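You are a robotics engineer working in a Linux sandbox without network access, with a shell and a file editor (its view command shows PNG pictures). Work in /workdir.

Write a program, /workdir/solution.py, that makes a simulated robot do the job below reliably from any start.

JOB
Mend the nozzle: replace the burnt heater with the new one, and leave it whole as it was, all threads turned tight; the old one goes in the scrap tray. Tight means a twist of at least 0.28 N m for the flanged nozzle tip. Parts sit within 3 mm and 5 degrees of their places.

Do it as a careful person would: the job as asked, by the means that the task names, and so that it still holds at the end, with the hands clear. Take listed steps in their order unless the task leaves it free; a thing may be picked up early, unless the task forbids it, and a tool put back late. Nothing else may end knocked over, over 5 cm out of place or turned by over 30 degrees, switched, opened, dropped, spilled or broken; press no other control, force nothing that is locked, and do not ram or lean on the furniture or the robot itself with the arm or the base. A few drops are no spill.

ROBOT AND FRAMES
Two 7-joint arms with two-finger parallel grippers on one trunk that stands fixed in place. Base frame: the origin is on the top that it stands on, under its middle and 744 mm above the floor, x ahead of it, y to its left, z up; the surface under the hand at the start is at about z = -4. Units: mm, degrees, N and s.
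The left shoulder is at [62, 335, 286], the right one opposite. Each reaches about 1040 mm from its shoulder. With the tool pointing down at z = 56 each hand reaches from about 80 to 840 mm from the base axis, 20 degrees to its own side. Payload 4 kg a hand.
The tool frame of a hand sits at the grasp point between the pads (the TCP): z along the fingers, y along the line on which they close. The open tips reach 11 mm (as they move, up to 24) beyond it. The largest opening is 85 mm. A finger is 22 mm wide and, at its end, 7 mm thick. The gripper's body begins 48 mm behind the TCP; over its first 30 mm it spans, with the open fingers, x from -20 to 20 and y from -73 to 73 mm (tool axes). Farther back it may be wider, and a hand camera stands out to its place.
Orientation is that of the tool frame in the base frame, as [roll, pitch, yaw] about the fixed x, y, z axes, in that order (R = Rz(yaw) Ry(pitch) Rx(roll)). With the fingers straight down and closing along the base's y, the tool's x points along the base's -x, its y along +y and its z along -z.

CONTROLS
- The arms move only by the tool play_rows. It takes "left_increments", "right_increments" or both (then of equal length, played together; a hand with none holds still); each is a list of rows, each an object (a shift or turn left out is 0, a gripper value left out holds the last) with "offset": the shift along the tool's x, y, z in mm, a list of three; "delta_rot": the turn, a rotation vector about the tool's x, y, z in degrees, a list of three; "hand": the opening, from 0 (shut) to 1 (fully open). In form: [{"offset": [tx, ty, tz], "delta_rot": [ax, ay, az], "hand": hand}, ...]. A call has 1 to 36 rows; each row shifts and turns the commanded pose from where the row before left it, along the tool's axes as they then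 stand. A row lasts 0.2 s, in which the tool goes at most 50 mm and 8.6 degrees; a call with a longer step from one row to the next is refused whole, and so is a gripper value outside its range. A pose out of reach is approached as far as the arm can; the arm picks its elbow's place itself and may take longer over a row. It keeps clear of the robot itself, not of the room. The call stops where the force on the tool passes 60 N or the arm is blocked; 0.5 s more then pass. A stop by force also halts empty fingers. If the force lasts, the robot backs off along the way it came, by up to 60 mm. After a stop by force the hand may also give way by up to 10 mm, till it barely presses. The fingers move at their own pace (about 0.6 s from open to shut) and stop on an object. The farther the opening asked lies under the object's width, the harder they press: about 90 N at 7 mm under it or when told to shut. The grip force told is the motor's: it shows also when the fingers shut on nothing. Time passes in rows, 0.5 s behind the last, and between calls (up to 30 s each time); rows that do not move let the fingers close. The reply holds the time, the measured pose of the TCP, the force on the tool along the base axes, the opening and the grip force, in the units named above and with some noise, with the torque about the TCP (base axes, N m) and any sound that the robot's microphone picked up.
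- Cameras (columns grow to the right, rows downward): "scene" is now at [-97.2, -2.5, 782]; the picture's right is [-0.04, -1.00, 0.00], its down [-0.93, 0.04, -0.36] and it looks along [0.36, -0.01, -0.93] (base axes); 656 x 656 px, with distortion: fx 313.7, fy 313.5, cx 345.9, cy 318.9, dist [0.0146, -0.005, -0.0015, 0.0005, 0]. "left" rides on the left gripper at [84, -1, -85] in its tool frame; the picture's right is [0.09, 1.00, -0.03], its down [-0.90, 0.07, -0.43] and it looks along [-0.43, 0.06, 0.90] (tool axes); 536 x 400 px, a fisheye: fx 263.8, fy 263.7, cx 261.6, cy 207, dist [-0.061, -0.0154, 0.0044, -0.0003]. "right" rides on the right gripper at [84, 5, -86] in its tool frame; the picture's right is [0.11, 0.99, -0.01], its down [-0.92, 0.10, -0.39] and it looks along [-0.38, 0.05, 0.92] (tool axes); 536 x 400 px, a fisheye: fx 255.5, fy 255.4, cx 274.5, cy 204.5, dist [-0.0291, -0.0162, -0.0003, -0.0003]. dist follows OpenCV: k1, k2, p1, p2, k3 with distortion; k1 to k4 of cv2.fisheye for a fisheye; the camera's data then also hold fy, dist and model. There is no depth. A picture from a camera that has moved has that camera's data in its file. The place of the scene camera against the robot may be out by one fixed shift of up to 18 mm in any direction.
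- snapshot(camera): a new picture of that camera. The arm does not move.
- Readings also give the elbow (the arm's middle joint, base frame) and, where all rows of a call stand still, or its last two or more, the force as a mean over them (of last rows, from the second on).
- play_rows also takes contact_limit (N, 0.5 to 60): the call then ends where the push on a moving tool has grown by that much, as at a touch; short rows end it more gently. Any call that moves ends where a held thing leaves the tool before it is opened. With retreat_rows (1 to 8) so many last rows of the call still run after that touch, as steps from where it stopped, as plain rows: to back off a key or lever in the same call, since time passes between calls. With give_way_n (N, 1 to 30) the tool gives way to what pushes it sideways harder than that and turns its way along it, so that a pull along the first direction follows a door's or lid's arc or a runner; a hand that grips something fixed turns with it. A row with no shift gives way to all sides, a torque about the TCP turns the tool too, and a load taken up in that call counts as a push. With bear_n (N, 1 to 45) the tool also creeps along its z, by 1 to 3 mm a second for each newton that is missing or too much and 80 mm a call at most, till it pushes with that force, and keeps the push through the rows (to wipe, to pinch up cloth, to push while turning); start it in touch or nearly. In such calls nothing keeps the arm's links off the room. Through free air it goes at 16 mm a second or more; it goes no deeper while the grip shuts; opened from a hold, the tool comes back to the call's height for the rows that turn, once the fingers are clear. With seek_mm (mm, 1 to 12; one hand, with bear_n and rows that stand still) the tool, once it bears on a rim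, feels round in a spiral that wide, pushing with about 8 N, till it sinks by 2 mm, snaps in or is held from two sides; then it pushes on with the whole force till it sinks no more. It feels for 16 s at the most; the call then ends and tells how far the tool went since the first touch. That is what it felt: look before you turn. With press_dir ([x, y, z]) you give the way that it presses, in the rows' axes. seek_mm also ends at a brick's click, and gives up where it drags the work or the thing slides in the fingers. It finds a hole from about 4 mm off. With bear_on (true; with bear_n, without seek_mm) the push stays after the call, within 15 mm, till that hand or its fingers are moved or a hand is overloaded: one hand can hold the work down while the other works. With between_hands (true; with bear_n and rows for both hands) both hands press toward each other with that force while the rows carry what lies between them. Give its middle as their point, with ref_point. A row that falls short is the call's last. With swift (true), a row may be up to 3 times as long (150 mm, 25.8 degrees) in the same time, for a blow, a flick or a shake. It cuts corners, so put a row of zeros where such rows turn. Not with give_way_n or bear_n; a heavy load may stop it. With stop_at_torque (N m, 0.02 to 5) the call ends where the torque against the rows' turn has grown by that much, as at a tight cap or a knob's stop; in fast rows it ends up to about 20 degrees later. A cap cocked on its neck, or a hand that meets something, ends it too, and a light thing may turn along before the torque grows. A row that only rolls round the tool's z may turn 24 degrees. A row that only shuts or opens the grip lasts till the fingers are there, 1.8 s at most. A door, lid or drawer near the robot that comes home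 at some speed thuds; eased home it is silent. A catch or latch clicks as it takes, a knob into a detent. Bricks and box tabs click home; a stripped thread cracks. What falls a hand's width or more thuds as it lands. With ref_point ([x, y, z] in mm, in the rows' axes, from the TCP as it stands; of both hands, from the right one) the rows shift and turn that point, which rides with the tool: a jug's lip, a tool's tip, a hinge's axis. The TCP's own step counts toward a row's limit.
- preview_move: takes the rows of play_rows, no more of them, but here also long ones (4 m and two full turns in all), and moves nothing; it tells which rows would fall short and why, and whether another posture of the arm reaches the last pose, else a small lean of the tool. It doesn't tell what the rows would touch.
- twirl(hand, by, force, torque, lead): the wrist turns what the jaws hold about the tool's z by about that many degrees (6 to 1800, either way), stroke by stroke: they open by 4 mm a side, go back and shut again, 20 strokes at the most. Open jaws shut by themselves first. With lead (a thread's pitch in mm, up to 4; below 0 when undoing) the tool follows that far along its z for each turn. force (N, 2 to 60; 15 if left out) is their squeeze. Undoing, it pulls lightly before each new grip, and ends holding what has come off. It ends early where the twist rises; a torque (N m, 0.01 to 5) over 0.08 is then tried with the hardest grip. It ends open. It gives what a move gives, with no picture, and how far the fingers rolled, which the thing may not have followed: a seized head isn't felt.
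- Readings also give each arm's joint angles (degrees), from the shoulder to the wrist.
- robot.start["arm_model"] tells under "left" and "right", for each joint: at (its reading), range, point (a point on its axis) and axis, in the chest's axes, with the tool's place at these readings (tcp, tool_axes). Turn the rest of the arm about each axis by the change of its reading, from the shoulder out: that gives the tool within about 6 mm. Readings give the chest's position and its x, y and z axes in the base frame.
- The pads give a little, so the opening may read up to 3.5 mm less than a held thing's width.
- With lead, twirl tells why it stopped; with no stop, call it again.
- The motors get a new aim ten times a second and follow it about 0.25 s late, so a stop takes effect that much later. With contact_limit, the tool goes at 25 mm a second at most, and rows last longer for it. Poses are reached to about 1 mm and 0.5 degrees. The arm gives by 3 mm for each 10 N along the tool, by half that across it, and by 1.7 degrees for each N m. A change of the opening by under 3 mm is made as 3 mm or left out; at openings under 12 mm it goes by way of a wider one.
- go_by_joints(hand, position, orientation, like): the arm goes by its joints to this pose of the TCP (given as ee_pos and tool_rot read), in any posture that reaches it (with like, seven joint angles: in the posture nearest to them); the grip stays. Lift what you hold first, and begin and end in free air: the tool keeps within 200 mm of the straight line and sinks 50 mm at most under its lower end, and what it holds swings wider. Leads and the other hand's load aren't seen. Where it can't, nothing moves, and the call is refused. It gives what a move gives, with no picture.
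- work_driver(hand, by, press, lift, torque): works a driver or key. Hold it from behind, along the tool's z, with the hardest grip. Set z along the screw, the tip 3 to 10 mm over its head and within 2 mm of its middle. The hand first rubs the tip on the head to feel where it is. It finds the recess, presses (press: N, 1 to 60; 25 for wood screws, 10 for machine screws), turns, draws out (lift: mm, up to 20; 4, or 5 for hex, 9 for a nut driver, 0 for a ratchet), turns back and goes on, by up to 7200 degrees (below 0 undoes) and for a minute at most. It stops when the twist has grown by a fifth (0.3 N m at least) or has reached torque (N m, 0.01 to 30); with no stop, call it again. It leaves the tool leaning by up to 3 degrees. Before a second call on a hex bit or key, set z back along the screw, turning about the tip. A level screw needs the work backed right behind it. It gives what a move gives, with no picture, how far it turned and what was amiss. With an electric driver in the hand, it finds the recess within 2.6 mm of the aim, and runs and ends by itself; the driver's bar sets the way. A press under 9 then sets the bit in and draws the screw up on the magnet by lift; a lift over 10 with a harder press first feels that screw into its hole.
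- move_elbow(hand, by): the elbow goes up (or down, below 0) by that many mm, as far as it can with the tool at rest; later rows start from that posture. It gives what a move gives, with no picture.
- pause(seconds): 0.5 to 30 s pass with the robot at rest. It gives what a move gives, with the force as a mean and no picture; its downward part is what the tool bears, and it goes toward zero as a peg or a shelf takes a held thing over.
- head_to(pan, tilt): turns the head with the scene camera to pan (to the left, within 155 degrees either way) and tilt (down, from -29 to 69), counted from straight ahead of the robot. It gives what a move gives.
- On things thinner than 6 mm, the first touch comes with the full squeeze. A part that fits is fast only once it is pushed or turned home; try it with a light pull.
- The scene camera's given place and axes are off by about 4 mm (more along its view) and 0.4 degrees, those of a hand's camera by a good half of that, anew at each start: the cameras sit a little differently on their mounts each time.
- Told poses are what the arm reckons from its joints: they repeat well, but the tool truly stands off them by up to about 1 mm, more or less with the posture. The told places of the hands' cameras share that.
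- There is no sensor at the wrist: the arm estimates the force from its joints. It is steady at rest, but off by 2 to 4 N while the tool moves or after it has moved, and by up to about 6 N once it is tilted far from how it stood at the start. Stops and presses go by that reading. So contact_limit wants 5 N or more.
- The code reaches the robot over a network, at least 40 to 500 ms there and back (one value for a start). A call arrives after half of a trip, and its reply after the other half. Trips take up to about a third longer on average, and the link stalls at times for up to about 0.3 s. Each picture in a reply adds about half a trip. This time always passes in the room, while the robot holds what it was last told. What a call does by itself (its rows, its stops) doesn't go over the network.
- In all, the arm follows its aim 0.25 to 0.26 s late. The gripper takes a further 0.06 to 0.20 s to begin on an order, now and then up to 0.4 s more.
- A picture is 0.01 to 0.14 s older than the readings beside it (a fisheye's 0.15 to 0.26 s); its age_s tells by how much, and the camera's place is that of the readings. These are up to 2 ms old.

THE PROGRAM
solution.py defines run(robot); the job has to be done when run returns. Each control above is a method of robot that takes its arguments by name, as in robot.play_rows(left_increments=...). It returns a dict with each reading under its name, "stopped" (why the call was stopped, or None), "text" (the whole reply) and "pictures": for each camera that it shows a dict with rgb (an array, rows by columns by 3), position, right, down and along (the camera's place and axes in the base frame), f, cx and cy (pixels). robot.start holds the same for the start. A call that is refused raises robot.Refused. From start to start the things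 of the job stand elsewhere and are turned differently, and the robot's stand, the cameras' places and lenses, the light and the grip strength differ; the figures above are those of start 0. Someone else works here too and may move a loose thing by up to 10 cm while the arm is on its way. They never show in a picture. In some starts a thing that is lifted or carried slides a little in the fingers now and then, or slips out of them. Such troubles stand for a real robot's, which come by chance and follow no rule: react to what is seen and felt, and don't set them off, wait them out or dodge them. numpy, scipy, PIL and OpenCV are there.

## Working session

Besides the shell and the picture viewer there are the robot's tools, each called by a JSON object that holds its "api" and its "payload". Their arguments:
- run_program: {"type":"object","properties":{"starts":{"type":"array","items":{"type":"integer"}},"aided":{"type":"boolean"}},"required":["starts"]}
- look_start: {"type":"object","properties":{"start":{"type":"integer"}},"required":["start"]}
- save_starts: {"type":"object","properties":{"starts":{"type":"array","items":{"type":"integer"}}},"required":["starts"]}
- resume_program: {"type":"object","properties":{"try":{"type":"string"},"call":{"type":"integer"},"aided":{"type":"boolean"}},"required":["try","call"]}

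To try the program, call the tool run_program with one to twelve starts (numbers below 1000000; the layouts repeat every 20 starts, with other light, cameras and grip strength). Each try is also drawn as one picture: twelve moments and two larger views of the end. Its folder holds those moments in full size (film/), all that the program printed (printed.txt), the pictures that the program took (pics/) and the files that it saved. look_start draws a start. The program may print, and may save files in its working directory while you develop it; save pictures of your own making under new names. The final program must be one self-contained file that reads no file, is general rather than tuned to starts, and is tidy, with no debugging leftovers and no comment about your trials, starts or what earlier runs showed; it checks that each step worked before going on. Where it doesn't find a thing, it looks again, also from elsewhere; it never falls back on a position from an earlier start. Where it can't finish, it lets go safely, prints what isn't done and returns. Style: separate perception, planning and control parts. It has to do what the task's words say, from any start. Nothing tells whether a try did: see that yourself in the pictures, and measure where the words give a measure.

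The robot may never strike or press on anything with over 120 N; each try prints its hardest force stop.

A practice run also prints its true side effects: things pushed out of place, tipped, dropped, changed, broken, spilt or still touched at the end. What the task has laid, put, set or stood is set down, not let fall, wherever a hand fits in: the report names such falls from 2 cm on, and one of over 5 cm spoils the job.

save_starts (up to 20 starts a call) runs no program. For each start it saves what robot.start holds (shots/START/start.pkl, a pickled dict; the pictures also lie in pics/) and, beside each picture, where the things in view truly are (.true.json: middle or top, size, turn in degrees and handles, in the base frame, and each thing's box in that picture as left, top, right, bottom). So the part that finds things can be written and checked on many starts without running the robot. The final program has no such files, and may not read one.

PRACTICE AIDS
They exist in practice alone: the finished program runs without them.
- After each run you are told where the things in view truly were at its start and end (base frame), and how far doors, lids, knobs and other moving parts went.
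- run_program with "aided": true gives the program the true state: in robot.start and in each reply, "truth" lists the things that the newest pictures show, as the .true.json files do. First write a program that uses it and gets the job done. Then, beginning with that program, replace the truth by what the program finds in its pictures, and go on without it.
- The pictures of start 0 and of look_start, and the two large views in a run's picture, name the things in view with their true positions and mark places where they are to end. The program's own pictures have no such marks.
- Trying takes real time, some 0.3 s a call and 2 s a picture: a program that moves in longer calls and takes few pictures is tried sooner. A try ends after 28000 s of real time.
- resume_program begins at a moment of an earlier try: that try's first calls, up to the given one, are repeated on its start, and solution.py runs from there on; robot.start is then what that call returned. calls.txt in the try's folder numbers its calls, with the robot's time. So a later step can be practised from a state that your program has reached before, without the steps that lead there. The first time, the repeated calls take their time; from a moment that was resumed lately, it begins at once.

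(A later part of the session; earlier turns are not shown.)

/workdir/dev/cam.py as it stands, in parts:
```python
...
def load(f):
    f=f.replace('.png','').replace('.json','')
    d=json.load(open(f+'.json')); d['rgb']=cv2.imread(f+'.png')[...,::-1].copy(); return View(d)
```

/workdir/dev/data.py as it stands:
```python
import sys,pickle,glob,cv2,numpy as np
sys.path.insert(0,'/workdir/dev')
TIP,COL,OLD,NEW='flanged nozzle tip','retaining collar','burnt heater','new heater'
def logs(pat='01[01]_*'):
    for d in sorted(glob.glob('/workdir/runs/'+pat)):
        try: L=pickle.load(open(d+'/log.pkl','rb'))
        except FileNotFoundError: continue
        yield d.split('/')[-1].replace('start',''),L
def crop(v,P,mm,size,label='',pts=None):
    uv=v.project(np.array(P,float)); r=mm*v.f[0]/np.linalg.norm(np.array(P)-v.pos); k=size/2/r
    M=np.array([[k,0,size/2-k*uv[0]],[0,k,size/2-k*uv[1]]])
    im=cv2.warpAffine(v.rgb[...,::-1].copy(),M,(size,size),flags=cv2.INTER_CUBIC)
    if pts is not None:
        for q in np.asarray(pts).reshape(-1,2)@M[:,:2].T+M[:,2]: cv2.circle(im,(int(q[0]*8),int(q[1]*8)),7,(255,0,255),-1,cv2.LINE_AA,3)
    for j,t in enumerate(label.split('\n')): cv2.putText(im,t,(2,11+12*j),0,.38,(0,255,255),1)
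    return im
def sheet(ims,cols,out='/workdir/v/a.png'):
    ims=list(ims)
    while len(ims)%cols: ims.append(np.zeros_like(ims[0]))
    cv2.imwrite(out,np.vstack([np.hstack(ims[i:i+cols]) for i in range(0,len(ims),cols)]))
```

```bash
cd /workdir; sed -n '400,545p' runs/015_start6/printed.txt | cut -c1-130 | sed 's/ q \[.*//' | awk 'NR<12 || NR>48'
```

```text
  #500 873.2 1 [245.5  -3.2 123.5] [-179.9    0.1   -3.2] F [ 3.4 -2.6 -0.6] Tz -0.05 w 26.0
  #501 874.2 1 [245.5  -3.1 123.5] [-180.     0.1   -7.3] F [ 2.4 -3.6  1.6] Tz -0.01 w 26.0
  #502 878.0 15 stop_at [245.5  -3.1 122.9] [-179.9    0.3 -123.6] F [ 0.7 -1.4  3.9] Tz -0.05 w 26.0
  #503 879.5 1 [245.5  -2.6 122.5] [-179.9    0.3 -123.6] F [2.7 0.9 1.7] Tz -0.03 w 43.2
  #504 882.1 6 [245.6  -2.7 122.1] [180.    0.1  -3.1] F [-0.1  0.9  0.3] Tz -0.07 w 43.2
  #505 883.2 1 [244.9  -2.8 123.4] [-179.9   -0.4   -3.9] F [0.  0.8 0.1] Tz -0.09 w 43.2
  #506 884.4 2 [245.1  -2.8 123.2] [-179.9   -0.4   -3.8] F [0.  0.8 0.1] Tz -0.08 w 43.2
  #507 885.6 1 [245.   -3.3 123.3] [180.   -0.4  -3.9] F [ 0.9 -1.1 -0.6] Tz -0.06 w 26.0
  #508 886.6 1 [245.   -3.3 123.2] [-180.    -0.4   -7.6] F [-0.2 -2.   2.8] Tz -0.04 w 26.0
  #509 890.5 15 stop_at [245.7  -2.8 122.8] [-179.9    0.2 -124. ] F [0.4 0.5 1.3] Tz -0.14 w 26.0
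  #510 891.8 1 [245.7  -2.8 122.8] [-179.9    0.2 -123.9] F [0.4 0.6 1.3] Tz -0.12 w 43.2
  #548 949.0 2 [245.8  -2.8 120.8] [ 179.8   -0.1 -125.1] F [2.  0.  0.1] Tz 0.62 w 26.8
  #549 950.0 1 [245.8  -2.8 120.7] [ 179.8   -0.1 -125.6] F [1.5 0.6 0.7] Tz 0.88 w 26.8
  #550 951.2 2 [245.8  -2.8 120.7] [ 179.8   -0.1 -126. ] F [ 2.3 -0.5  0.7] Tz 0.6 w 26.8
  #551 952.2 1 [245.7  -2.8 120.7] [-179.9    0.2 -126.6] F [2.2 0.3 1.8] Tz 0.8 w 27.2
  #552 953.5 2 [245.7  -2.8 120.7] [-179.9    0.2 -127. ] F [1.9 0.7 3.6] Tz 0.68 w 27.2
  #553 954.5 1 [245.8  -2.6 120.6] [-179.8   -0.1 -127.9] F [ 0.9 -0.7  2.5] Tz 0.84 w 27.2
  #554 955.7 2 [245.8  -2.6 120.6] [-179.9   -0.1 -128.4] F [ 1.  -0.3  4.2] Tz 0.59 w 27.2
  #555 956.7 1 [245.8  -2.6 120.6] [-180.    -0.1 -128.7] F [0.8 2.6 2.4] Tz 0.64 w 27.2
  #556 958.7 2 [245.8  -2.6 120.7] [-180.    -0.1 -129.3] F [ 0.8 -0.5  2.4] Tz 0.6 w 27.2
  #557 959.7 1 [245.9  -2.6 120.7] [ 180.    -0.1 -129.8] F [1.5 0.9 1.3] Tz 0.82 w 27.6
  #558 960.9 2 [245.9  -2.6 120.7] [-180.    -0.1 -130.3] F [2.4 1.1 1.4] Tz 0.52 w 27.6
  #559 961.9 1 [245.9  -2.6 120.8] [-180.     0.  -130.6] F [3.8 3.2 1.4] Tz 0.6 w 27.6
  #560 963.2 2 [245.8  -2.7 120.8] [-180.     0.2 -131. ] F [3.7 3.7 1.3] Tz 0.59 w 27.6
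  #561 964.2 1 [245.8  -2.7 120.9] [-179.9   -0.1 -131.9] F [1.4 1.3 2. ] Tz 0.86 w 27.6
  #562 965.4 2 [245.8  -2.7 120.9] [-179.9   -0.1 -132.3] F [1.8 0.1 2. ] Tz 0.51 w 27.6
  #563 966.4 1 [245.8  -2.7 121. ] [ 180.    -0.1 -132.7] F [0.6 0.5 1.7] Tz 0.82 w 27.6
  #564 967.7 2 [245.9  -2.7 121. ] [-180.    -0.1 -133.1] F [0.6 1.4 1.7] Tz 0.61 w 27.6
  #565 968.7 1 [245.8  -2.7 121. ] [-179.9    0.  -133.8] F [3.9 1.5 1.1] Tz 0.81 w 28.0
  #566 969.9 2 [245.8  -2.7 121.1] [ 180.     0.  -134.2] F [5.4 1.5 1.1] Tz 0.53 w 28.0
  #567 970.9 1 [245.7  -2.8 121.1] [-179.9    0.  -135. ] F [1.4 0.9 2.1] Tz 0.78 w 28.0
  #568 972.1 2 [245.7  -2.8 121.2] [ 180.     0.  -135.4] F [1.3 0.1 2.1] Tz 0.48 w 28.0
  #569 973.1 1 [245.8  -2.7 121.2] [-180.    -0.1 -135.9] F [0.8 0.6 2.1] Tz 0.72 w 28.0
  #570 974.4 2 [245.8  -2.7 121.2] [ 179.9   -0.1 -136.3] F [1.  0.9 2. ] Tz 0.51 w 28.0
  #571 975.4 1 [245.9  -2.7 121.3] [ 179.9    0.  -137. ] F [1.4 1.1 1.6] Tz 0.79 w 28.4
  #572 977.6 1 [245.   -2.7 120.9] [ 179.9    0.  -138.2] F [1.8 0.3 0.9] Tz 0.1 w 43.2
  #573 980.2 7 [245.1  -3.1 120.9] [179.8  -0.1 -17.2] F [-0.4  0.3  1.7] Tz 0.04 w 43.2
  #574 981.3 1 [246.4  -3.1 121. ] [179.8  -0.2 -17.1] F [ 0.   0.8 -0.5] Tz 0.04 w 43.2
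  #575 982.5 2 [246.4  -3.  120.9] [179.8  -0.2 -17.1] F [ 0.   0.8 -0.5] Tz 0.05 w 43.2
  #576 983.9 1 [246.2  -3.5 121.2] [-179.9   -0.1  -16.9] F [ 0.4 -2.5 -0.9] Tz 0.13 w 28.4
  #577 984.9 1 [246.5  -3.5 121. ] [179.8  -0.3 -19.8] F [ 1.  -3.1  3.4] Tz 0.61 w 28.8
  #578 989.2 15 stop_at [246.3  -2.6 119.6] [-179.8    0.1 -136.1] F [1.3 4.1 1.6] Tz 0.48 w 28.0
  #579 990.5 1 [246.   -2.7 120.7] [-179.8    0.  -136.6] F [2.2 1.5 1.2] Tz 0.06 w 43.2
  #580 993.1 7 [246.   -2.7 120.2] [179.8   0.  -16.3] F [1.7 0.8 3.2] Tz -0.08 w 43.2
  #581 994.2 1 [246.   -3.2 120.4] [-179.7    0.2  -16. ] F [1.5 1.  1.1] Tz -0.08 w 43.2
  #582 995.4 2 [246.   -3.1 120.2] [-179.7    0.2  -16. ] F [1.4 1.  1.1] Tz -0.07 w 43.2
  #583 996.6 1 [246.   -3.5 120.3] [-179.8    0.2  -15.9] F [1.8 0.5 1.5] Tz 0.0 w 28.0
  #584 997.6 1 [246.4  -3.6 120.1] [-179.9    0.1  -19.3] F [2.8 0.2 4.6] Tz 0.45 w 28.4
  #585 1002.7 15 stop_at [245.9  -3.  118.7] [ 180.     0.1 -135.5] F [ 3.  -0.6  1.8] Tz 0.36 w 28.0
  #586 1004.6 1 [245.9  -3.2 118.7] [ 180.     0.2 -136. ] F [-0.5  1.4  1.4] Tz 0.09 w 42.8
  #587 1007.3 7 [246.   -2.9 119.1] [-179.8   -0.2  -15.4] F [0.7 1.2 2.4] Tz 0.03 w 42.8
  #588 1008.4 1 [245.5  -3.2 119.2] [180.    0.3 -15.6] F [0.6 1.9 1.5] Tz 0.04 w 42.8
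  #589 1009.6 2 [245.7  -3.1 119.2] [180.    0.3 -15.6] F [0.5 1.9 1.5] Tz 0.03 w 42.8
  #590 1011.5 1 [245.5  -3.3 120.5] [179.9   0.3 -15.4] F [0.2 0.2 4.9] Tz 0.13 w 28.0
  #591 1012.5 1 [245.9  -3.4 120.3] [179.8   0.2 -18.8] F [0.7 1.5 4.8] Tz 0.48 w 28.4
  #592 1016.8 15 stop_at [246.   -2.5 118.8] [ 179.8    0.  -134.9] F [1.9 0.6 1.4] Tz 0.36 w 27.6
  #593 1018.0 1 [245.1  -2.8 118.8] [ 179.8    0.  -135.6] F [2.2 0.3 0.9] Tz -0.07 w 43.6
  #594 1020.7 7 [245.7  -3.2 119.2] [180.    0.2 -15.1] F [1.4 1.  1.2] Tz 0.06 w 44.0
  #595 1021.8 1 [245.5  -3.  119.3] [180.    0.2 -15. ] F [2.2 1.1 2.4] Tz 0.04 w 44.0
  #596 1023.0 2 [245.5  -3.  119.2] [180.    0.2 -15. ] F [2.2 1.1 2.4] Tz 0.03 w 44.0
  #597 1024.8 1 [245.1  -3.2 119.4] [179.9  -0.1 -14.5] F [ 0.6 -2.3  0.8] Tz 0.09 w 27.6
  #598 1025.8 1 [245.5  -3.3 119.3] [179.9   0.  -17.9] F [-0.5 -2.1  3.3] Tz 0.53 w 28.4
  #599 1030.1 15 stop_at [246.1  -2.3 118.3] [-179.9   -0.1 -133.9] F [ 4.3  2.3 -0.3] Tz 0.47 w 27.6
  #600 1031.5 1 [245.7  -2.3 118.2] [-179.9    0.  -134.7] F [0.7 2.1 2. ] Tz 0.09 w 43.6
  #601 1034.2 7 [245.7  -2.2 118.6] [179.9  -0.1 -14. ] F [1.5 1.5 1.7] Tz 0.0 w 43.6
  #602 1035.2 1 [245.4  -3.2 118.4] [179.9   0.  -14.1] F [1.9 0.5 0.4] Tz 0.0 w 43.6
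  #603 1036.4 2 [245.4  -3.1 118.4] [179.9   0.  -14.1] F [1.9 0.6 0.4] Tz 0.0 w 43.6
  #604 1038.3 1 [245.3  -3.3 118.5] [-179.8    0.1  -13.4] F [0.7 2.  2.2] Tz 0.2 w 27.2
  #605 1039.4 1 [245.3  -3.2 118.3] [-179.9    0.   -16.9] F [1.2 1.  4.1] Tz 0.53 w 28.0
  #606 1043.7 15 stop_at [245.9  -2.7 118.3] [-179.9    0.2 -133. ] F [1.7 2.1 5.3] Tz 0.45 w 27.2
  #607 1045.5 1 [245.8  -2.7 118.2] [-179.9    0.2 -133. ] F [0.8 1.  1.8] Tz -0.04 w 43.2
  #608 1048.2 6 [245.5  -3.3 117.4] [-179.9    0.1  -13.8] F [0.8 0.6 1.4] Tz -0.05 w 43.2
  #609 1049.2 1 [246.3  -3.2 118.3] [-179.9    0.1  -12.9] F [0.5 2.  1.2] Tz 0.01 w 43.2
  #610 1050.5 2 [246.2  -3.1 118.2] [-179.9    0.1  -12.9] F [0.5 2.  1.2] Tz 0.02 w 43.2
  #611 1051.7 1 [246.1  -3.3 118.3] [-180.     0.1  -12.7] F [ 1.5 -0.7  0.6] Tz 0.14 w 27.2
  #612 1052.7 1 [246.6  -3.4 118.1] [179.7  -0.1 -16. ] F [ 1.  -1.6  3.8] Tz 0.56 w 28.0
  #613 1057.8 15 stop_at [246.   -2.7 118.2] [-179.9   -0.2 -132.1] F [-0.5  0.2  5.2] Tz 0.28 w 26.8
  #614 1060.1 1 [246.   -2.6 119.3] [-179.9   -0.2 -133. ] F [1.8 2.3 1.1] Tz -0.08 w 43.2
  #615 1062.7 7 [246.5  -3.2 117.8] [180.   -0.1 -11.7] F [1.9 1.6 1.4] Tz 0.01 w 43.2
  #616 1063.8 1 [244.8  -2.8 117.4] [-179.9   -0.1  -12.4] F [1.1 1.9 2.5] Tz 0.03 w 43.2
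  #617 1065.0 2 [244.9  -2.8 117.4] [-179.9   -0.1  -12.4] F [1.2 1.9 2.5] Tz 0.04 w 43.2
  #618 1066.7 1 [244.7  -3.  118.3] [179.7  -0.1 -12. ] F [ 0.9 -2.1  3.6] Tz 0.15 w 26.8
  #619 1067.7 1 [245.1  -3.  118.1] [179.7   0.  -15.2] F [ 0.7 -1.1  7.1] Tz 0.48 w 27.6
  #620 1072.9 15 stop_at [245.7  -3.2 118.1] [-180.     0.1 -131.4] F [-0.3  0.6  6.5] Tz 0.42 w 26.8
  #621 1074.5 1 [245.7  -3.1 117.9] [-180.     0.  -131.6] F [-0.4  3.   1. ] Tz -0.1 w 42.8
  #622 1077.2 7 [244.8  -2.7 116.1] [-180.    -0.1  -12.1] F [0.9 2.3 0.7] Tz -0.04 w 42.8
  #623 1078.2 1 [245.8  -2.4 117. ] [179.9   0.2 -11.4] F [2.  0.4 1.7] Tz -0.04 w 42.8
  #624 1079.5 2 [245.8  -2.5 117.2] [179.9   0.2 -11.5] F [2.  0.3 1.6] Tz -0.05 w 42.8
  #625 1080.9 1 [245.9  -3.4 118.4] [179.9   0.3 -11.1] F [ 0.4 -0.6  4.2] Tz 0.13 w 26.8
  #626 1081.9 1 [246.4  -3.4 118.3] [179.7   0.2 -14.3] F [ 0.  -2.1  7.1] Tz 0.48 w 27.2
  #627 1086.5 15 stop_at [246.2  -2.5 118.1] [-180.    -0.1 -130.7] F [-1.5  0.6  7.4] Tz 0.48 w 26.4
  #628 1088.2 1 [246.3  -2.4 118. ] [-180.    -0.1 -130.7] F [-0.2  0.9  1.1] Tz -0.07 w 43.6
  #629 1090.8 6 [245.6  -2.4 116.9] [179.9   0.2 -11.3] F [0.  1.5 0.9] Tz -0.04 w 43.6
  #630 1091.8 1 [246.   -2.5 115.4] [-179.9   -0.3  -10.9] F [2.  1.3 1.3] Tz -0.07 w 43.6
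  #631 1093.1 2 [245.8  -2.6 115.5] [-180.    -0.3  -11. ] F [2.  1.3 1.3] Tz -0.07 w 43.6
  #632 1094.5 1 [246.5  -3.4 118.5] [-179.9   -0.2  -10.4] F [ 1.3 -0.7  6.4] Tz 0.06 w 26.4
  #633 1095.5 1 [246.7  -3.5 118.2] [-179.9   -0.2  -13.9] F [ 1.8 -0.3  8.4] Tz 0.43 w 27.2
  #634 1100.2 15 stop_at [245.2  -3.6 118.2] [ 179.9   -0.2 -129.9] F [-1.3  2.9 11.7] Tz 0.43 w 26.4
  #635 1101.8 1 [245.2  -3.5 118.2] [ 179.9   -0.2 -129.8] F [1.7 1.1 2.4] Tz -0.02 w 43.6
  #636 1104.4 6 [246.   -3.4 115.5] [180.    0.  -10.6] F [0.6 2.8 1.9] Tz 0.0 w 43.6
  #637 1105.4 1 [245.8  -2.6 115.4] [180.    0.  -10.3] F [0.5 2.3 1.3] Tz -0.01 w 43.6
  #638 1106.7 2 [245.7  -2.7 115.3] [180.    0.  -10.3] F [0.5 2.3 1.2] Tz -0.01 w 43.6
  #639 1108.1 1 [245.5  -3.3 115.6] [179.8   0.  -10.4] F [-0.2 -0.4  3.5] Tz 0.25 w 35.2
  #640 1109.1 1 [246.4  -3.6 115.7] [179.9   0.  -13.1] F [ 2.4 -3.1  1.9] Tz 0.56 w 35.2
  #641 1113.8 15 stop_at [245.6  -3.1 118.1] [ 180.    -0.1 -129.3] F [-0.2  0.2  9.4] Tz 0.2 w 26.0
The nozzle tip: it did not come tight; trying again.
  #642 1115.9 1 [245.6  -3.  118. ] [ 180.    -0.1 -129.3] F [1.6 1.3 2.2] Tz -0.09 w 43.2
  #643 1118.9 11 contact [245.7  -2.5 164.9] [-180.    -0.1 -130.2] F [2.3 2.2 0.9] Tz 0.0 w 43.2
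  #645 1121.0 4 [245.5  -2.7 206.8] [ 179.7    0.1 -140.1] F [ 1.7  0.6 -0.7] Tz -0.05 w 43.2
```

```bash
cd /workdir && grep -E "^  #(53[6-9]|54[0-8]) " runs/015_start6/printed.txt | cut -c1-330 | sed 's/ q \[.*el [0-9]*//'; grep -nE "^(54[0-8])\b" runs/015_start6/calls.txt | cut -c1-300; for s in 0 1 5 8 9 10 12 19; do echo == $s; n=$(grep -n "stop_at.*torque" runs/015_start$s/printed.txt | tail -1 | cut -d: -f1); sed -n "$((n-2)),$((n+12))p" runs/015_start$s/printed.txt | grep -o "Tz [-0-9.]* w [0-9.]*" | tr '\n' ';' | sed 's/Tz //g'; echo; done
```

```text
  #536 935.5 2 [245.6  -3.  120.9] [ 180.    -0.1 -119.2] F [3.2 0.2 0.1] Tz 0.55 w 26.4
  #537 936.5 1 [245.6  -2.9 120.9] [-180.    -0.2 -119.9] F [ 3.4 -0.7  1.1] Tz 0.76 w 26.4
  #538 937.7 2 [245.6  -2.9 120.9] [-179.9   -0.2 -120.3] F [ 3.7 -0.1  1.1] Tz 0.49 w 26.4
  #539 938.8 1 [245.6  -2.9 120.9] [-179.9   -0.2 -120.9] F [2.  0.  1.8] Tz 0.9 w 26.4
  #540 940.0 2 [245.6  -2.9 120.9] [ 180.    -0.2 -121.3] F [ 2.1 -0.1  3.4] Tz 0.7 w 26.4
  #541 941.0 1 [245.6  -2.9 120.9] [ 180.    -0.2 -121.6] F [ 2.7 -0.9  1.5] Tz 0.64 w 26.4
  #542 942.2 2 [245.6  -2.9 120.9] [ 179.9   -0.1 -122. ] F [2.9 0.  1.4] Tz 0.59 w 26.4
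  #543 943.2 1 [245.7  -2.9 120.8] [ 179.9   -0.2 -122.6] F [1.6 0.  2.8] Tz 0.86 w 26.4
  #544 944.5 2 [245.7  -2.9 120.8] [ 179.9   -0.1 -122.9] F [2.5 0.4 1.1] Tz 0.6 w 26.4
  #545 945.5 1 [245.7  -2.9 120.8] [ 179.9   -0.1 -123.4] F [1.  0.4 2.1] Tz 0.88 w 26.8
  #546 946.7 2 [245.7  -2.9 120.8] [ 179.8   -0.1 -123.9] F [ 2.1 -0.3  0.5] Tz 0.57 w 26.8
  #547 947.7 1 [245.8  -2.8 120.8] [ 179.9   -0.1 -124.5] F [1.2 0.3 0.6] Tz 0.97 w 26.8
  #548 949.0 2 [245.8  -2.8 120.8] [ 179.8   -0.1 -125.1] F [2.  0.  0.1] Tz 0.62 w 26.8
540:540 940.0 s play_rows
541:541 941.0 s play_rows
542:542 942.2 s play_rows
543:543 943.2 s play_rows
544:544 944.5 s play_rows
545:545 945.5 s play_rows
546:546 946.7 s play_rows
547:547 947.7 s play_rows
548:548 949.0 s play_rows
== 0
0.12 w 26.9;0.12 w 26.9;-0.28 w 26.9;0.0 w 26.9;-0.34 w 26.9;0.41 w 26.9;0.07 w 26.9;0.33 w 26.4;0.42 w 26.9;0.82 w 26.9;0.52 w 26.9;1.0 w 26.9;0.8 w 26.9;0.95 w 26.9;0.87 w 26.9;
== 1
0.14 w 25.7;-0.07 w 25.7;-0.66 w 25.7;-0.81 w 25.7;-0.03 w 25.7;0.01 w 25.7;-0.24 w 25.7;0.49 w 25.7;0.25 w 25.7;0.77 w 25.7;0.25 w 25.7;0.36 w 25.7;0.76 w 25.7;0.94 w 25.7;0.38 w 25.7;
== 5
-0.11 w 25.4;0.03 w 25.4;0.07 w 25.4;-0.22 w 25.4;-0.41 w 25.4;0.35 w 25.4;0.2 w 25.4;0.79 w 25.4;0.57 w 25.7;0.95 w 25.7;0.7 w 25.7;0.77 w 25.7;0.7 w 25.7;0.66 w 25.7;0.85 w 25.7;
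== 8
-0.13 w 26.4;-0.01 w 26.4;-0.14 w 26.4;0.05 w 26.4;0.3 w 26.4;0.04 w 26.4;0.44 w 26.4;0.76 w 26.4;0.17 w 26.4;0.3 w 26.4;0.66 w 26.4;0.97 w 26.4;0.89 w 26.4;0.17 w 43.1;-0.04 w 43.1;
== 9
-0.05 w 27.9;-0.12 w 27.9;0.13 w 27.9;0.09 w 27.9;0.13 w 27.9;0.51 w 27.9;0.42 w 27.9;0.78 w 27.9;0.62 w 27.9;0.79 w 27.9;0.6 w 27.9;0.87 w 27.9;0.74 w 27.9;0.95 w 27.9;0.68 w 27.9;
== 10
-0.08 w 26.9;0.03 w 26.9;-0.05 w 26.9;0.1 w 26.9;-0.12 w 26.9;0.21 w 26.9;-0.18 w 26.9;0.16 w 26.9;0.42 w 26.9;0.81 w 26.9;0.7 w 27.2;0.9 w 27.2;0.75 w 27.2;0.81 w 27.2;0.54 w 27.2;
== 12
-0.02 w 27.9;0.05 w 27.9;-0.41 w 27.9;-0.39 w 27.9;-0.54 w 27.9;-0.07 w 27.9;-0.25 w 27.9;0.58 w 27.9;0.43 w 27.9;0.52 w 27.9;0.47 w 27.9;0.8 w 27.9;0.64 w 27.9;0.87 w 27.9;0.83 w 28.3;
== 19
0.03 w 28.1;0.02 w 28.1;-0.44 w 28.1;-0.62 w 28.1;-0.69 w 28.1;0.59 w 28.1;-0.07 w 28.1;0.54 w 28.1;0.56 w 28.1;0.92 w 28.1;0.49 w 28.1;1.19 w 28.1;1.02 w 28.4;-0.02 w 45.2;-0.17 w 45.2;
```

```bash
cd /workdir && for s in 2 7; do echo == $s; n=$(grep -n "did not come tight" runs/015_start$s/printed.txt | head -1 | cut -d: -f1); sed -n "$((n-170)),$((n))p" runs/015_start$s/printed.txt | grep -B1 -A2 "stop_at" | grep -o "stop_at\|Tz [-0-9.]* w [0-9.]*" | tr '\n' ';' | sed 's/Tz //g; s/stop_at;/\n/g'; echo; done
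```

```text
== 2
-0.07 w 26.7;
-0.05 w 26.7;-0.05 w 44.0;-0.04 w 44.0;-0.04 w 26.7;
-0.04 w 26.7;-0.07 w 44.0;-0.15 w 44.0;-0.09 w 26.7;
-0.05 w 26.7;-0.07 w 44.0;-0.12 w 44.0;-0.04 w 26.7;
0.02 w 26.7;-0.04 w 44.0;-0.11 w 44.0;-0.15 w 26.7;
-0.15 w 26.7;-0.1 w 44.0;-0.12 w 44.0;-0.14 w 26.7;
-0.05 w 26.7;-0.06 w 44.0;-0.08 w 44.0;-0.21 w 26.7;
-0.17 w 26.7;-0.26 w 44.0;-0.16 w 44.0;-0.03 w 26.7;
0.21 w 29.5;-0.06 w 43.5;-0.1 w 43.5;0.48 w 30.0;
0.28 w 29.5;-0.03 w 43.5;-0.13 w 43.5;0.32 w 30.0;
0.14 w 29.5;-0.12 w 43.5;-0.11 w 43.5;0.3 w 30.0;
0.13 w 29.3;-0.23 w 43.5;-0.13 w 43.5;0.38 w 30.0;
0.29 w 29.3;-0.06 w 43.5;-0.14 w 43.5;0.15 w 30.0;
0.07 w 29.3;-0.18 w 43.3;-0.1 w 43.3;0.32 w 29.5;
0.32 w 29.3;-0.13 w 43.3;-0.1 w 43.3;0.18 w 29.5;
0.32 w 28.8;-0.11 w 44.4;-0.15 w 44.4;0.53 w 36.4;
0.31 w 28.8;-0.12 w 44.0;-0.27 w 44.0;0.63 w 36.4;
0.27 w 28.8;-0.16 w 44.0;-0.14 w 44.0;0.22 w 29.3;
0.21 w 28.8;-0.22 w 44.0;-0.11 w 44.0;0.26 w 36.8;
0.44 w 37.2;-0.11 w 43.3;-0.22 w 43.3;0.14 w 36.8;
0.38 w 36.8;
== 7
-0.15 w 26.4;
0.15 w 26.7;-0.18 w 44.1;-0.09 w 44.1;0.48 w 26.7;
0.03 w 27.9;-0.02 w 44.1;-0.12 w 44.1;-0.11 w 26.7;
-0.23 w 27.3;0.04 w 27.3;-0.09 w 27.3;0.22 w 30.0;
0.34 w 29.7;-0.19 w 44.1;-0.08 w 44.1;0.47 w 30.0;
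0.11 w 29.7;-0.13 w 44.1;0.0 w 44.1;0.38 w 30.0;
0.24 w 29.7;-0.2 w 43.5;-0.2 w 43.5;0.35 w 30.0;
0.29 w 29.1;-0.21 w 43.5;-0.01 w 43.5;0.42 w 29.7;
0.51 w 29.1;-0.09 w 43.2;0.05 w 43.2;0.49 w 29.7;
0.29 w 28.8;-0.11 w 44.4;-0.15 w 44.4;0.3 w 29.7;
0.5 w 28.8;-0.02 w 44.1;-0.05 w 44.1;0.3 w 29.1;
0.36 w 28.5;-0.08 w 43.5;-0.04 w 44.1;-0.26 w 33.9;
-0.45 w 30.3;-0.04 w 30.3;-0.15 w 30.3;0.13 w 29.7;
-0.04 w 30.0;
```

```bash
cd /workdir && for s in 0 1 7 8; do echo == $s; grep -v "^  #" runs/015_start$s/printed.txt | grep -B3 -A8 "no longer where" | grep -v "FIND_" | cut -c1-190; done; echo == 12;  grep -B6 -A22 "slipped" runs/015_start12/printed.txt | sed 's/ q \[.*el [0-9]*//' | grep -v " pic " | cut -c1-190
```

```text
== 0
CONFIRM new heater 0.66 [   2.5 -135.9   16.3] lean 0 dir -5 face -109.5 TRUE [2.0, -138.0, 16.0] face -110 tilt 0 (0.4s)
MOVES ['163(67) [   3.4 -138.    26. ] y-19 t20 w56 o73 -> [ 111.2 -151.9   27. ] y-19 t20'] (0.7s)
The new heater: it is no longer where it was; trying again.
CONFIRM new heater 0.00 [   5.8 -137.5   17.3] lean 0 dir -154 face -101.8 TRUE [59.0, -119.0, 16.0] face -109 tilt 0 (0.3s)
SEARCH new heater ['0.61 [  60.4 -116.3   16.5] lean 0 dir -55 face -110.1', '0.19 [ -3.7 -16.7  18.4] lean 86 dir 89 face -3.4', '0.12 [-116.5 -165.5   16.3] lean 87 dir 167 face 78.3'] TRU
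  PREVIEW left hand would fall short: row 4 (row 4: the arm would meet the robot's body; short by 32.0 mm and 15.0 degrees; another posture of the arm reaches t
  PREVIEW left hand would fall short: row 5 (row 5: the arm would meet the robot's body; short by 42.0 mm and 23.0 degrees; another posture of the arm reaches t
CONFIRM new heater 0.64 [  60.5 -116.    16.1] lean 0 dir -16 face -109.8 TRUE [59.0, -119.0, 16.0] face -109 tilt 0 (0.4s)
MOVES ['9(8) [  60.5 -116.    29.1] y-95 t0 w38 o55 -> [210.4 -49.8  73.8] y-160 t-0'] (0.7s)
== 1
CONFIRM new heater 0.62 [386.3 252.9  10.3] lean 0 dir 42 face -142.7 TRUE [385.0, 252.0, 10.0] face -143 tilt 0 (0.3s)
MOVES ['2(0) [386.3 252.9  23.2] y37 t0 w36 o53 -> [433.3 176.3  65.1] y-75 t-0'] (0.6s)
The new heater: it is no longer where it was; trying again.
CONFIRM new heater 0.00 [386.6 252.2  10.4] lean 0 dir -101 face -146.1 TRUE [348.0, 305.0, 10.0] face -143 tilt 0 (0.3s)
SEARCH new heater ['0.63 [349.2 306.3  10.3] lean 0 dir 20 face -143.5', '0.25 [434.6 183.4  18.1] lean 90 dir -45 face -134.6', '0.22 [431.1 182.5  51.5] lean 2 dir 152 face -166.9'] TRUE [
CONFIRM new heater 0.61 [349.2 306.3  10.5] lean 0 dir 52 face -143.2 TRUE [348.0, 305.0, 10.0] face -143 tilt 0 (0.4s)
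MOVES ['6(4) [349.2 306.3  23.4] y37 t0 w36 o53 -> [433.3 176.3  65.1] y-75 t-0'] (0.7s)
LOWER True depth 48 off [0.4 0.4 0.2] (0.0s)
CONFIRM new heater 0.62 [433.1 177.2  51.8] lean 0 dir 71 face 103.9 TRUE [433.0, 179.0, 52.0] face 104 tilt 0 (0.4s)
== 7
CONFIRM new heater 0.65 [  81.4 -156.1   17.7] lean 0 dir -49 face 140.4 TRUE [81.0, -154.0, 17.0] face 141 tilt 0 (0.3s)
MOVES ['1(0) [  81.4 -156.1   30.7] y320 t0 w38 o55 -> [240.4  24.7  73.9] y-6 t-0'] (0.7s)
The new heater: it is no longer where it was; trying again.
CONFIRM new heater 0.00 [  80.8 -157.5   17.4] lean 0 dir -27 face 136.7 TRUE [19.0, -144.0, 17.0] face 141 tilt 0 (0.4s)
SEARCH new heater ['0.61 [  19.6 -145.8   17.7] lean 0 dir 15 face 135.1', '0.15 [-17.2 -25.   16.9] lean 4 dir 140 face -2.6', '0.07 [  62.1 -305.5   15.1] lean 90 dir 15 face -75.6'] TRUE 
CONFIRM new heater 0.62 [  19.3 -145.7   17.8] lean 0 dir -39 face 141.5 TRUE [19.0, -144.0, 17.0] face 141 tilt 0 (0.4s)
MOVES ['8(8) [  19.3 -145.7   30.7] y337 t0 w38 o55 -> [240.4  24.7  73.9] y9 t-0'] (0.7s)
LOWER True depth 50 off [-0.6 -0.2  0.2] (0.0s)
CONFIRM new heater 0.60 [239.5  25.1  60.5] lean 0 dir 115 face 173.1 TRUE [239.0, 26.0, 60.0] face 174 tilt 0 (0.3s)
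== 8
CONFIRM new heater 0.62 [  75.5 -180.3   15.8] lean 0 dir 45 face -118.9 TRUE [74.0, -182.0, 16.0] face -119 tilt 0 (0.3s)
MOVES ['9(8) [  75.5 -180.3   28.8] y46 t0 w38 o55 -> [234.4 -32.3  73.1] y-4 t-0'] (0.7s)
The new heater: it is no longer where it was; trying again.
CONFIRM new heater 0.00 [  74.5 -180.7   16.5] lean 0 dir 104 face -118.0 TRUE [99.0, -226.0, 16.0] face -118 tilt 0 (0.4s)
SEARCH new heater ['0.63 [ 101.1 -223.9   15.7] lean 0 dir 101 face -118.0', '0.27 [  32.8 -302.6   12.6] lean 86 dir 3 face -90.0', '0.02 [ -88.  -161.    16.4] lean 0 dir 6 face 125.8'] TR
CONFIRM new heater 0.65 [ 101.4 -224.    15.9] lean 0 dir 96 face -118.0 TRUE [99.0, -226.0, 16.0] face -118 tilt 0 (0.4s)
MOVES ['19(12) [ 102.6 -221.8   28.4] y62 t20 w38 o55 -> [236.9 -31.9  72.6] y11 t20'] (0.8s)
LOWER True depth 50 off [-0.4 -0.4 -1.2] (0.0s)
CONFIRM new heater 0.60 [233.3 -32.5  59.6] lean 0 dir 158 face -169.5 TRUE [231.0, -33.0, 59.0] face -170 tilt 0 (0.3s)
== 12
  #213 340.7 1 [225.3 -41.7 152.9] [ 179.7    0.  -155.1] F [-0.9 -1.3 -1.1] Tz 0.11 w 61.9
  #214 343.6 11 contact [225.6 -42.1 110.7] [-179.7    0.2 -155.1] F [ 0.2 -1.3  0.7] Tz 0.16 w 61.9
  #215 345.8 1 [225.6 -42.1 111. ] [-179.7    0.2 -155.1] F [-0.1 -1.4  0.9] Tz 0.15 w 45.1
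FIND_IN_HAND [ 0.7  0.2 16.7] moved [-0.1  0.2 -0.9] swing -0.9 (0.0s)
  #218 348.7 5 contact [225.5 -41.4 134.5] [-179.6    0.2 -155.1] F [-1.1 -0.5 -0.3] Tz 0.05 w 36.8 stopped in row 5 (left hand): the held thing left the tool; the commanded pose is now the 
The retaining collar: it slipped out of the fingers; trying again.
  #219 351.6 11 contact [224.8 -41.7 184.2] [-179.6    0.2 -155.1] F [-1.6  0.7 -1.1] Tz 0.05 w 37.2
  #221 353.9 7 [185.5 -36.2 270.2] [-180.    -0.2  174. ] F [-0.6  1.   0.1] Tz -0.07 w 37.2
  #222 355.2 1 [185.6 -36.2 270. ] [179.9  -0.2 174. ] F [-0.6  1.1  0.2] Tz -0.07 w 85.3
  #226 361.5 20 [241.9 -78.8 270.4] [-179.8   -0.1  -65.9] F [-1.   0.   0.9] Tz 0.03 w 85.3
  #230 367.6 20 [249.   -8.8 269.9] [179.7   0.2  54. ] F [ 0.  -0.6  0.1] Tz -0.06 w 85.3
SEARCH retaining collar ['0.74 [224.4 -42.3  93.1] lean 0 dir 61 face -3.3', '0.29 [258.9 -47.8  21.8] lean 88 dir 178 face 178.4', '0.29 [258.9 -47.8  21.8] lean 88 dir 178 face 178.4'] TRU
  #234 372.3 5 [224.5 -42.6 193.1] [-179.6   -0.1   60.3] F [-0.1  0.2 -0.2] Tz 0.07 w 85.3
  #238 378.6 20 [224.3 -42.3 193.6] [-179.8   -0.1  -60. ] F [-1.   0.3  0. ] Tz -0.09 w 85.3
  #242 384.9 20 [224.  -42.2 193.5] [-179.9   -0.1  180. ] F [-1.6  0.   0.9] Tz 0.07 w 85.3
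CONFIRM retaining collar 0.76 [224.6 -42.2  93.5] lean 0 dir -26 face -8.5 TRUE [224.0, -43.0, 93.0] face -179 tilt 0 (0.1s)
MOVES ['97(0) [224.6 -42.2 111.4] y336 t0 w45 o62 -> [ 194.7 -192.4   24.9] y-24 t-0'] (0.7s)
  #246 392.9 25 [224.  -41.5 160.6] [-180.     0.4  -23.5] F [-1.1 -2.  -0.3] Tz -0.11 w 85.3
  #249 395.5 1 [224.1 -41.5 160.7] [-180.     0.4  -23.5] F [-1.1 -2.  -0.4] Tz -0.12 w 62.4
  #250 396.6 1 [224.3 -42.5 158.1] [-179.8   -0.1  -23.5] F [-0.7  0.4 -0.1] Tz -0.06 w 62.4
  #251 397.4 1 [225.6 -42.3 155.1] [179.7  -0.2 -23.5] F [-1.4  0.3  1.9] Tz -0.02 w 62.4
```

```bash
cd /workdir && sed -n '270,345p' runs/015_start2/printed.txt | sed 's/ q \[.*el [0-9]*//' | grep -v " pic " | grep -v "w 8[45]" | cut -c1-190; grep -h PREVIEW runs/015_start0/printed.txt; for s in 0 1 2 5 6 7 8 9 10 12 19; do echo -n "$s: min elbow "; grep -o " el [0-9-]*" runs/015_start$s/printed.txt | awk '{print $2}' | sort -n | head -1; grep MOVES runs/015_start$s/printed.txt | grep -o "'[0-9]*([0-9]*)\| t-\?[0-9]*" | tr '\n' ' '; echo; done
```

```text
CONFIRM retaining collar 0.72 [ 118.2 -151.8    0.3] lean 0 dir -77 face -123.9 TRUE [118.0, -152.0, 0.0] face -111 tilt 0 (0.1s)
MOVES ['77(74) [ 117.6 -148.9   19.7] y-79 t-10 w43 o60 -> [185.4 -16.3 102.2] y-79 t-10'] (0.8s)
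  #355 610.1 1 [ 117.9 -148.9   68.8] [179.9  -9.8 -78.7] F [-0.6 -0.3  0. ] Tz -0.06 w 60.3
  #356 611.1 1 [ 117.3 -149.    66.5] [-180.   -10.2  -79.2] F [ 0.7 -0.1 -1. ] Tz -0.12 w 60.3
  #357 614.2 12 contact [ 116.7 -148.4   19.8] [179.9 -10.1 -79.2] F [ 0.  -0.4  0.2] Tz 0.05 w 60.3
  #358 616.0 1 [ 117.  -148.5   20. ] [180.  -10.2 -79.1] F [ 0.  -0.6 -0.5] Tz 0.05 w 43.3
FIND_IN_HAND [ 0.1 -0.1 19.8] moved [ 0.1 -0.1 -0.2] swing -0.2 (0.0s)
  #361 618.9 4 contact [ 117.3 -149.1   37.6] [180.  -10.2 -79.1] F [ 0.5  0.7 -2.1] Tz -0.17 w 43.5
  #362 619.7 9 [ 117.2 -148.9   44.7] [180.  -10.2 -79.1] F [-0.8  0.1  0.2] Tz -0.15 w 35.1 stopped in row 1 (left hand): the held thing left the tool; the commanded pose is now the measure
The retaining collar: it slipped out of the fingers; trying again.
  #363 622.7 11 contact [ 116.9 -148.9   95.1] [180.  -10.2 -79. ] F [-0.3  1.  -0.9] Tz -0.12 w 35.1
  #365 627.7 20 [  81.4 -133.   269.6] [179.8  -0.2 156.8] F [ 0.3  1.2 -0.2] Tz -0.17 w 35.1
SEARCH retaining collar ['0.78 [ 118.3 -152.5    0.3] lean 0 dir -14 face -1.3', '0.00 [185.3 -17.7  80.7] lean 3 dir -74 face -0.4'] TRUE [118.0, -153.0, 0.0] face -111 tilt 0 (0.5s)
CONFIRM retaining collar 0.72 [ 118.  -152.8    0.2] lean 0 dir -153 face -6.3 TRUE [118.0, -153.0, 0.0] face -111 tilt 0 (0.1s)
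MOVES ['80(77) [ 115.3 -154.    19.6] y24 t-10 w43 o60 -> [183.3 -20.4 102.2] y24 t-10'] (0.8s)
  #393 672.8 1 [ 115.5 -154.4   70. ] [-180.    -9.9   23.5] F [ 0.5 -0.8  0.1] Tz -0.07 w 60.3
  #394 673.8 1 [ 115.  -153.7   65.4] [-180.    -9.9   23.5] F [-0.6 -2.4  2.9] Tz -0.05 w 60.3
  #395 674.7 1 [ 115.2 -154.5   63.7] [180.  -10.3  23.8] F [-0.5 -0.1  1.5] Tz -0.12 w 60.3
  #396 675.7 1 [ 115.3 -153.5   61.6] [180.  -10.2  23.8] F [-0.4 -2.   1.6] Tz -0.02 w 60.3
  #397 678.6 11 contact [ 114.9 -153.8   19.2] [180.  -10.2  23.8] F [-0.8 -0.4 -0.1] Tz -0.04 w 60.3
  #398 680.4 1 [ 114.6 -153.6   18.8] [-180.    -9.9   23.8] F [-0.6  1.6  0.5] Tz -0.12 w 43.3
FIND_IN_HAND [ 0.4  0.1 18.2] moved [ 0.2  0.1 -0.7] swing -1.2 (0.0s)
  #401 683.3 4 contact [ 114.3 -153.8   36.9] [-180.    -9.9   23.8] F [ 0.7  0.8 -2.7] Tz -0.22 w 43.3
  #402 684.9 9 [ 138.2 -107.7  127.4] [179.6  -9.8  23.7] F [-0.7 -0.9 -1.4] Tz -0.04 w 35.6 heard: thud stopped in row 5 (left hand): the held thing left the tool; the commanded pose is now
The retaining collar: it slipped out of the fingers; trying again.
  #403 687.9 11 contact [ 138.1 -107.5  178.2] [179.7  -9.9  23.8] F [-1.3  0.5  0.4] Tz -0.2 w 35.6
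  #405 695.8 34 [101.5 -94.5 269.5] [-179.6    0.   159.8] F [1.3 0.  0.7] Tz -0.14 w 35.6
SEARCH retaining collar ['0.76 [ 110.7 -146.1    0.3] lean 0 dir 3 face -1.8', '0.00 [184.6 -18.6  82.7] lean 0 dir -6 face 0.8'] TRUE [111.0, -146.0, 0.0] face -111 tilt 0 (0.5s)
CONFIRM retaining collar 0.70 [ 110.6 -146.5    0.1] lean 0 dir -178 face -6.9 TRUE [111.0, -146.0, 0.0] face -111 tilt 0 (0.1s)
MOVES ['84(81) [ 107.7 -146.9   19.5] y8 t-10 w43 o60 -> [183.  -19.7 102.2] y8 t-10'] (0.8s)
  #433 740.9 1 [ 107.4 -146.8   69.7] [-180.    -9.9    8. ] F [-1.7  0.1  1.3] Tz -0.03 w 60.1
  #434 741.8 1 [ 107.3 -147.1   65.3] [-180.    -9.9    8. ] F [-0.5  1.1  1.6] Tz -0.1 w 60.1
  #435 742.7 1 [ 108.5 -146.9   63.8] [-180.    -9.9    8. ] F [-1.4  0.7  0.7] Tz -0.07 w 60.1
  #436 743.7 1 [ 107.7 -147.2   61.8] [-180.    -9.9    8. ] F [-1.6  0.4  2.1] Tz -0.03 w 60.1
  #437 746.6 11 contact [ 106.6 -147.    18.7] [-180.    -9.9    7.9] F [-0.4 -0.4  1.7] Tz -0.12 w 60.1
  #438 748.4 1 [ 107.1 -147.    19.2] [-180.   -10.5    7.9] F [ 1.2 -0.2  0.3] Tz -0.12 w 43.3
FIND_IN_HAND [ 0.3 -0.2 19.3] moved [ 0.3 -0.2 -0.1] swing -2.2 (0.0s)
  #441 751.5 4 contact [ 107.1 -147.1   36.7] [-180.   -10.4    7.9] F [-0.7  1.7 -1.7] Tz -0.29 w 43.3
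  #442 754.2 9 [181.9 -19.2 129.8] [179.9 -10.4   8.3] F [-1.5  0.1 -0.3] Tz -0.15 w 43.3
FIND_IN_HAND [ 0.5 -0.3 18.8] moved [ 0.2 -0.1 -0.5] swing 0.1 (0.0s)
  #445 756.4 1 [183.4 -19.2 122.7] [179.9 -10.4   8.4] F [-1.9  0.9  1.6] Tz -0.13 w 43.3
  #446 757.4 1 [181.8 -19.8 121.3] [-179.6  -10.4    7.7] F [-2.6  1.6  2.5] Tz -0.16 w 43.3
  PREVIEW left hand would fall short: row 4 (row 4: the arm would meet the robot's body; short by 32.0 mm and 15.0 degrees; another posture of the arm reaches t
  PREVIEW left hand would fall short: row 5 (row 5: the arm would meet the robot's body; short by 42.0 mm and 23.0 degrees; another posture of the arm reaches t
0: min elbow 478
'0(0)  t0  t-0 '92(0)  t0  t-0 '10(6)  t10  t10 '163(67)  t20  t20 '9(8)  t0  t-0 '0(0)  t0  t0 '0(0)  t0  t-0 
1: min elbow 401
'1(1)  t0  t1 '88(0)  t0  t0 '0(0)  t0  t-0 '2(0)  t0  t-0 '6(4)  t0  t-0 '0(0)  t0  t0 '0(0)  t0  t-0 
2: min elbow 446
'1(0)  t0  t-0 '354(8)  t-10  t-10 '9(6)  t10  t10 '38(37)  t0  t-0 '77(74)  t-10  t-10 '80(77)  t-10  t-10 '84(81)  t-10  t-10 '0(0)  t0  t-0 
5: min elbow 364
'0(0)  t0  t0 '91(0)  t0  t-0 '10(6)  t-10  t-10 '1(0)  t0  t-0 '0(0)  t0  t0 '0(0)  t0  t-0 
6: min elbow 455
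'3(0)  t0  t-0 '88(0)  t0  t-0 '21(12)  t20  t20 '20(12)  t-20  t-20 '0(0)  t0  t0 '0(0)  t0  t-0 
7: min elbow 466
'1(1)  t0  t-1 '88(0)  t0  t0 '11(6)  t10  t10 '1(0)  t0  t-0 '8(8)  t0  t-0 '0(0)  t0  t0 '0(0)  t0  t0 '1(0)  t0  t-0 '2(0)  t0  t1 '0(0)  t0  t-0 '88(0)  t0  t-0 '0(0)  t0  t-0 '0(0)  t0  t0 
8: min elbow 460
'0(0)  t0  t-1 '88(0)  t0  t-0 '17(6)  t10  t10 '9(8)  t0  t-0 '19(12)  t20  t20 '0(0)  t0  t0 '0(0)  t0  t-0 
9: min elbow 444
'0(0)  t0  t0 '88(0)  t0  t-0 '1(0)  t0  t0 '11(6)  t-10  t-10 '0(0)  t0  t0 '0(0)  t0  t-0 
10: min elbow 445
'0(0)  t0  t-0 '89(0)  t0  t-0 '0(0)  t0  t0 '9(8)  t0  t-0 '0(0)  t0  t-0 '0(0)  t0  t0 
12: min elbow 487
'0(0)  t0  t-0 '97(0)  t0  t-0 '97(0)  t0  t-0 '11(6)  t10  t10 '0(0)  t0  t-0 '20(20)  t0  t0 '0(0)  t0  t-0 
19: min elbow 402
'0(0)  t0  t-0 '88(0)  t0  t-0 '0(0)  t0  t0 '2(0)  t0  t-0 '0(0)  t0  t-0 '0(0)  t0  t0 
```

```bash
cd /workdir/dev && cat > rel.py <<'E'
import sys,glob,cv2,numpy as np,pickle
from data import sheet
ims=[]
for d in sorted(sum([glob.glob('/workdir/runs/'+a) for a in sys.argv[1:]],[])):
    try: h=np.load(d+'/relief.npy')
    except: continue
    im=cv2.applyColorMap(np.clip(h*.85+10,0,255).astype(np.uint8),cv2.COLORMAP_TURBO)
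    T={}
    for e in pickle.load(open(d+'/log.pkl','rb'))[:20]: T.update(e['truth'])
    im=im[::-1,::-1].copy(); H,W=h.shape
    for k,t in T.items():
        if 'centre' in t:
            p=(int(W-1-(t['centre'][1]+703)/4),int(H-1-(t['centre'][0]+263)/4)); cv2.circle(im,p,1,(255,255,255),-1)
            if 'heater' not in k and 'tip' not in k and 'collar' not in k: cv2.putText(im,k[:6],p,0,.3,(255,255,255),1)
    cv2.putText(im,d.split('/')[-1],(2,12),0,.4,(255,255,255),1); ims.append(im)
sheet(ims,4)
E
python rel.py '015_*'
```

```text
(no output)
```

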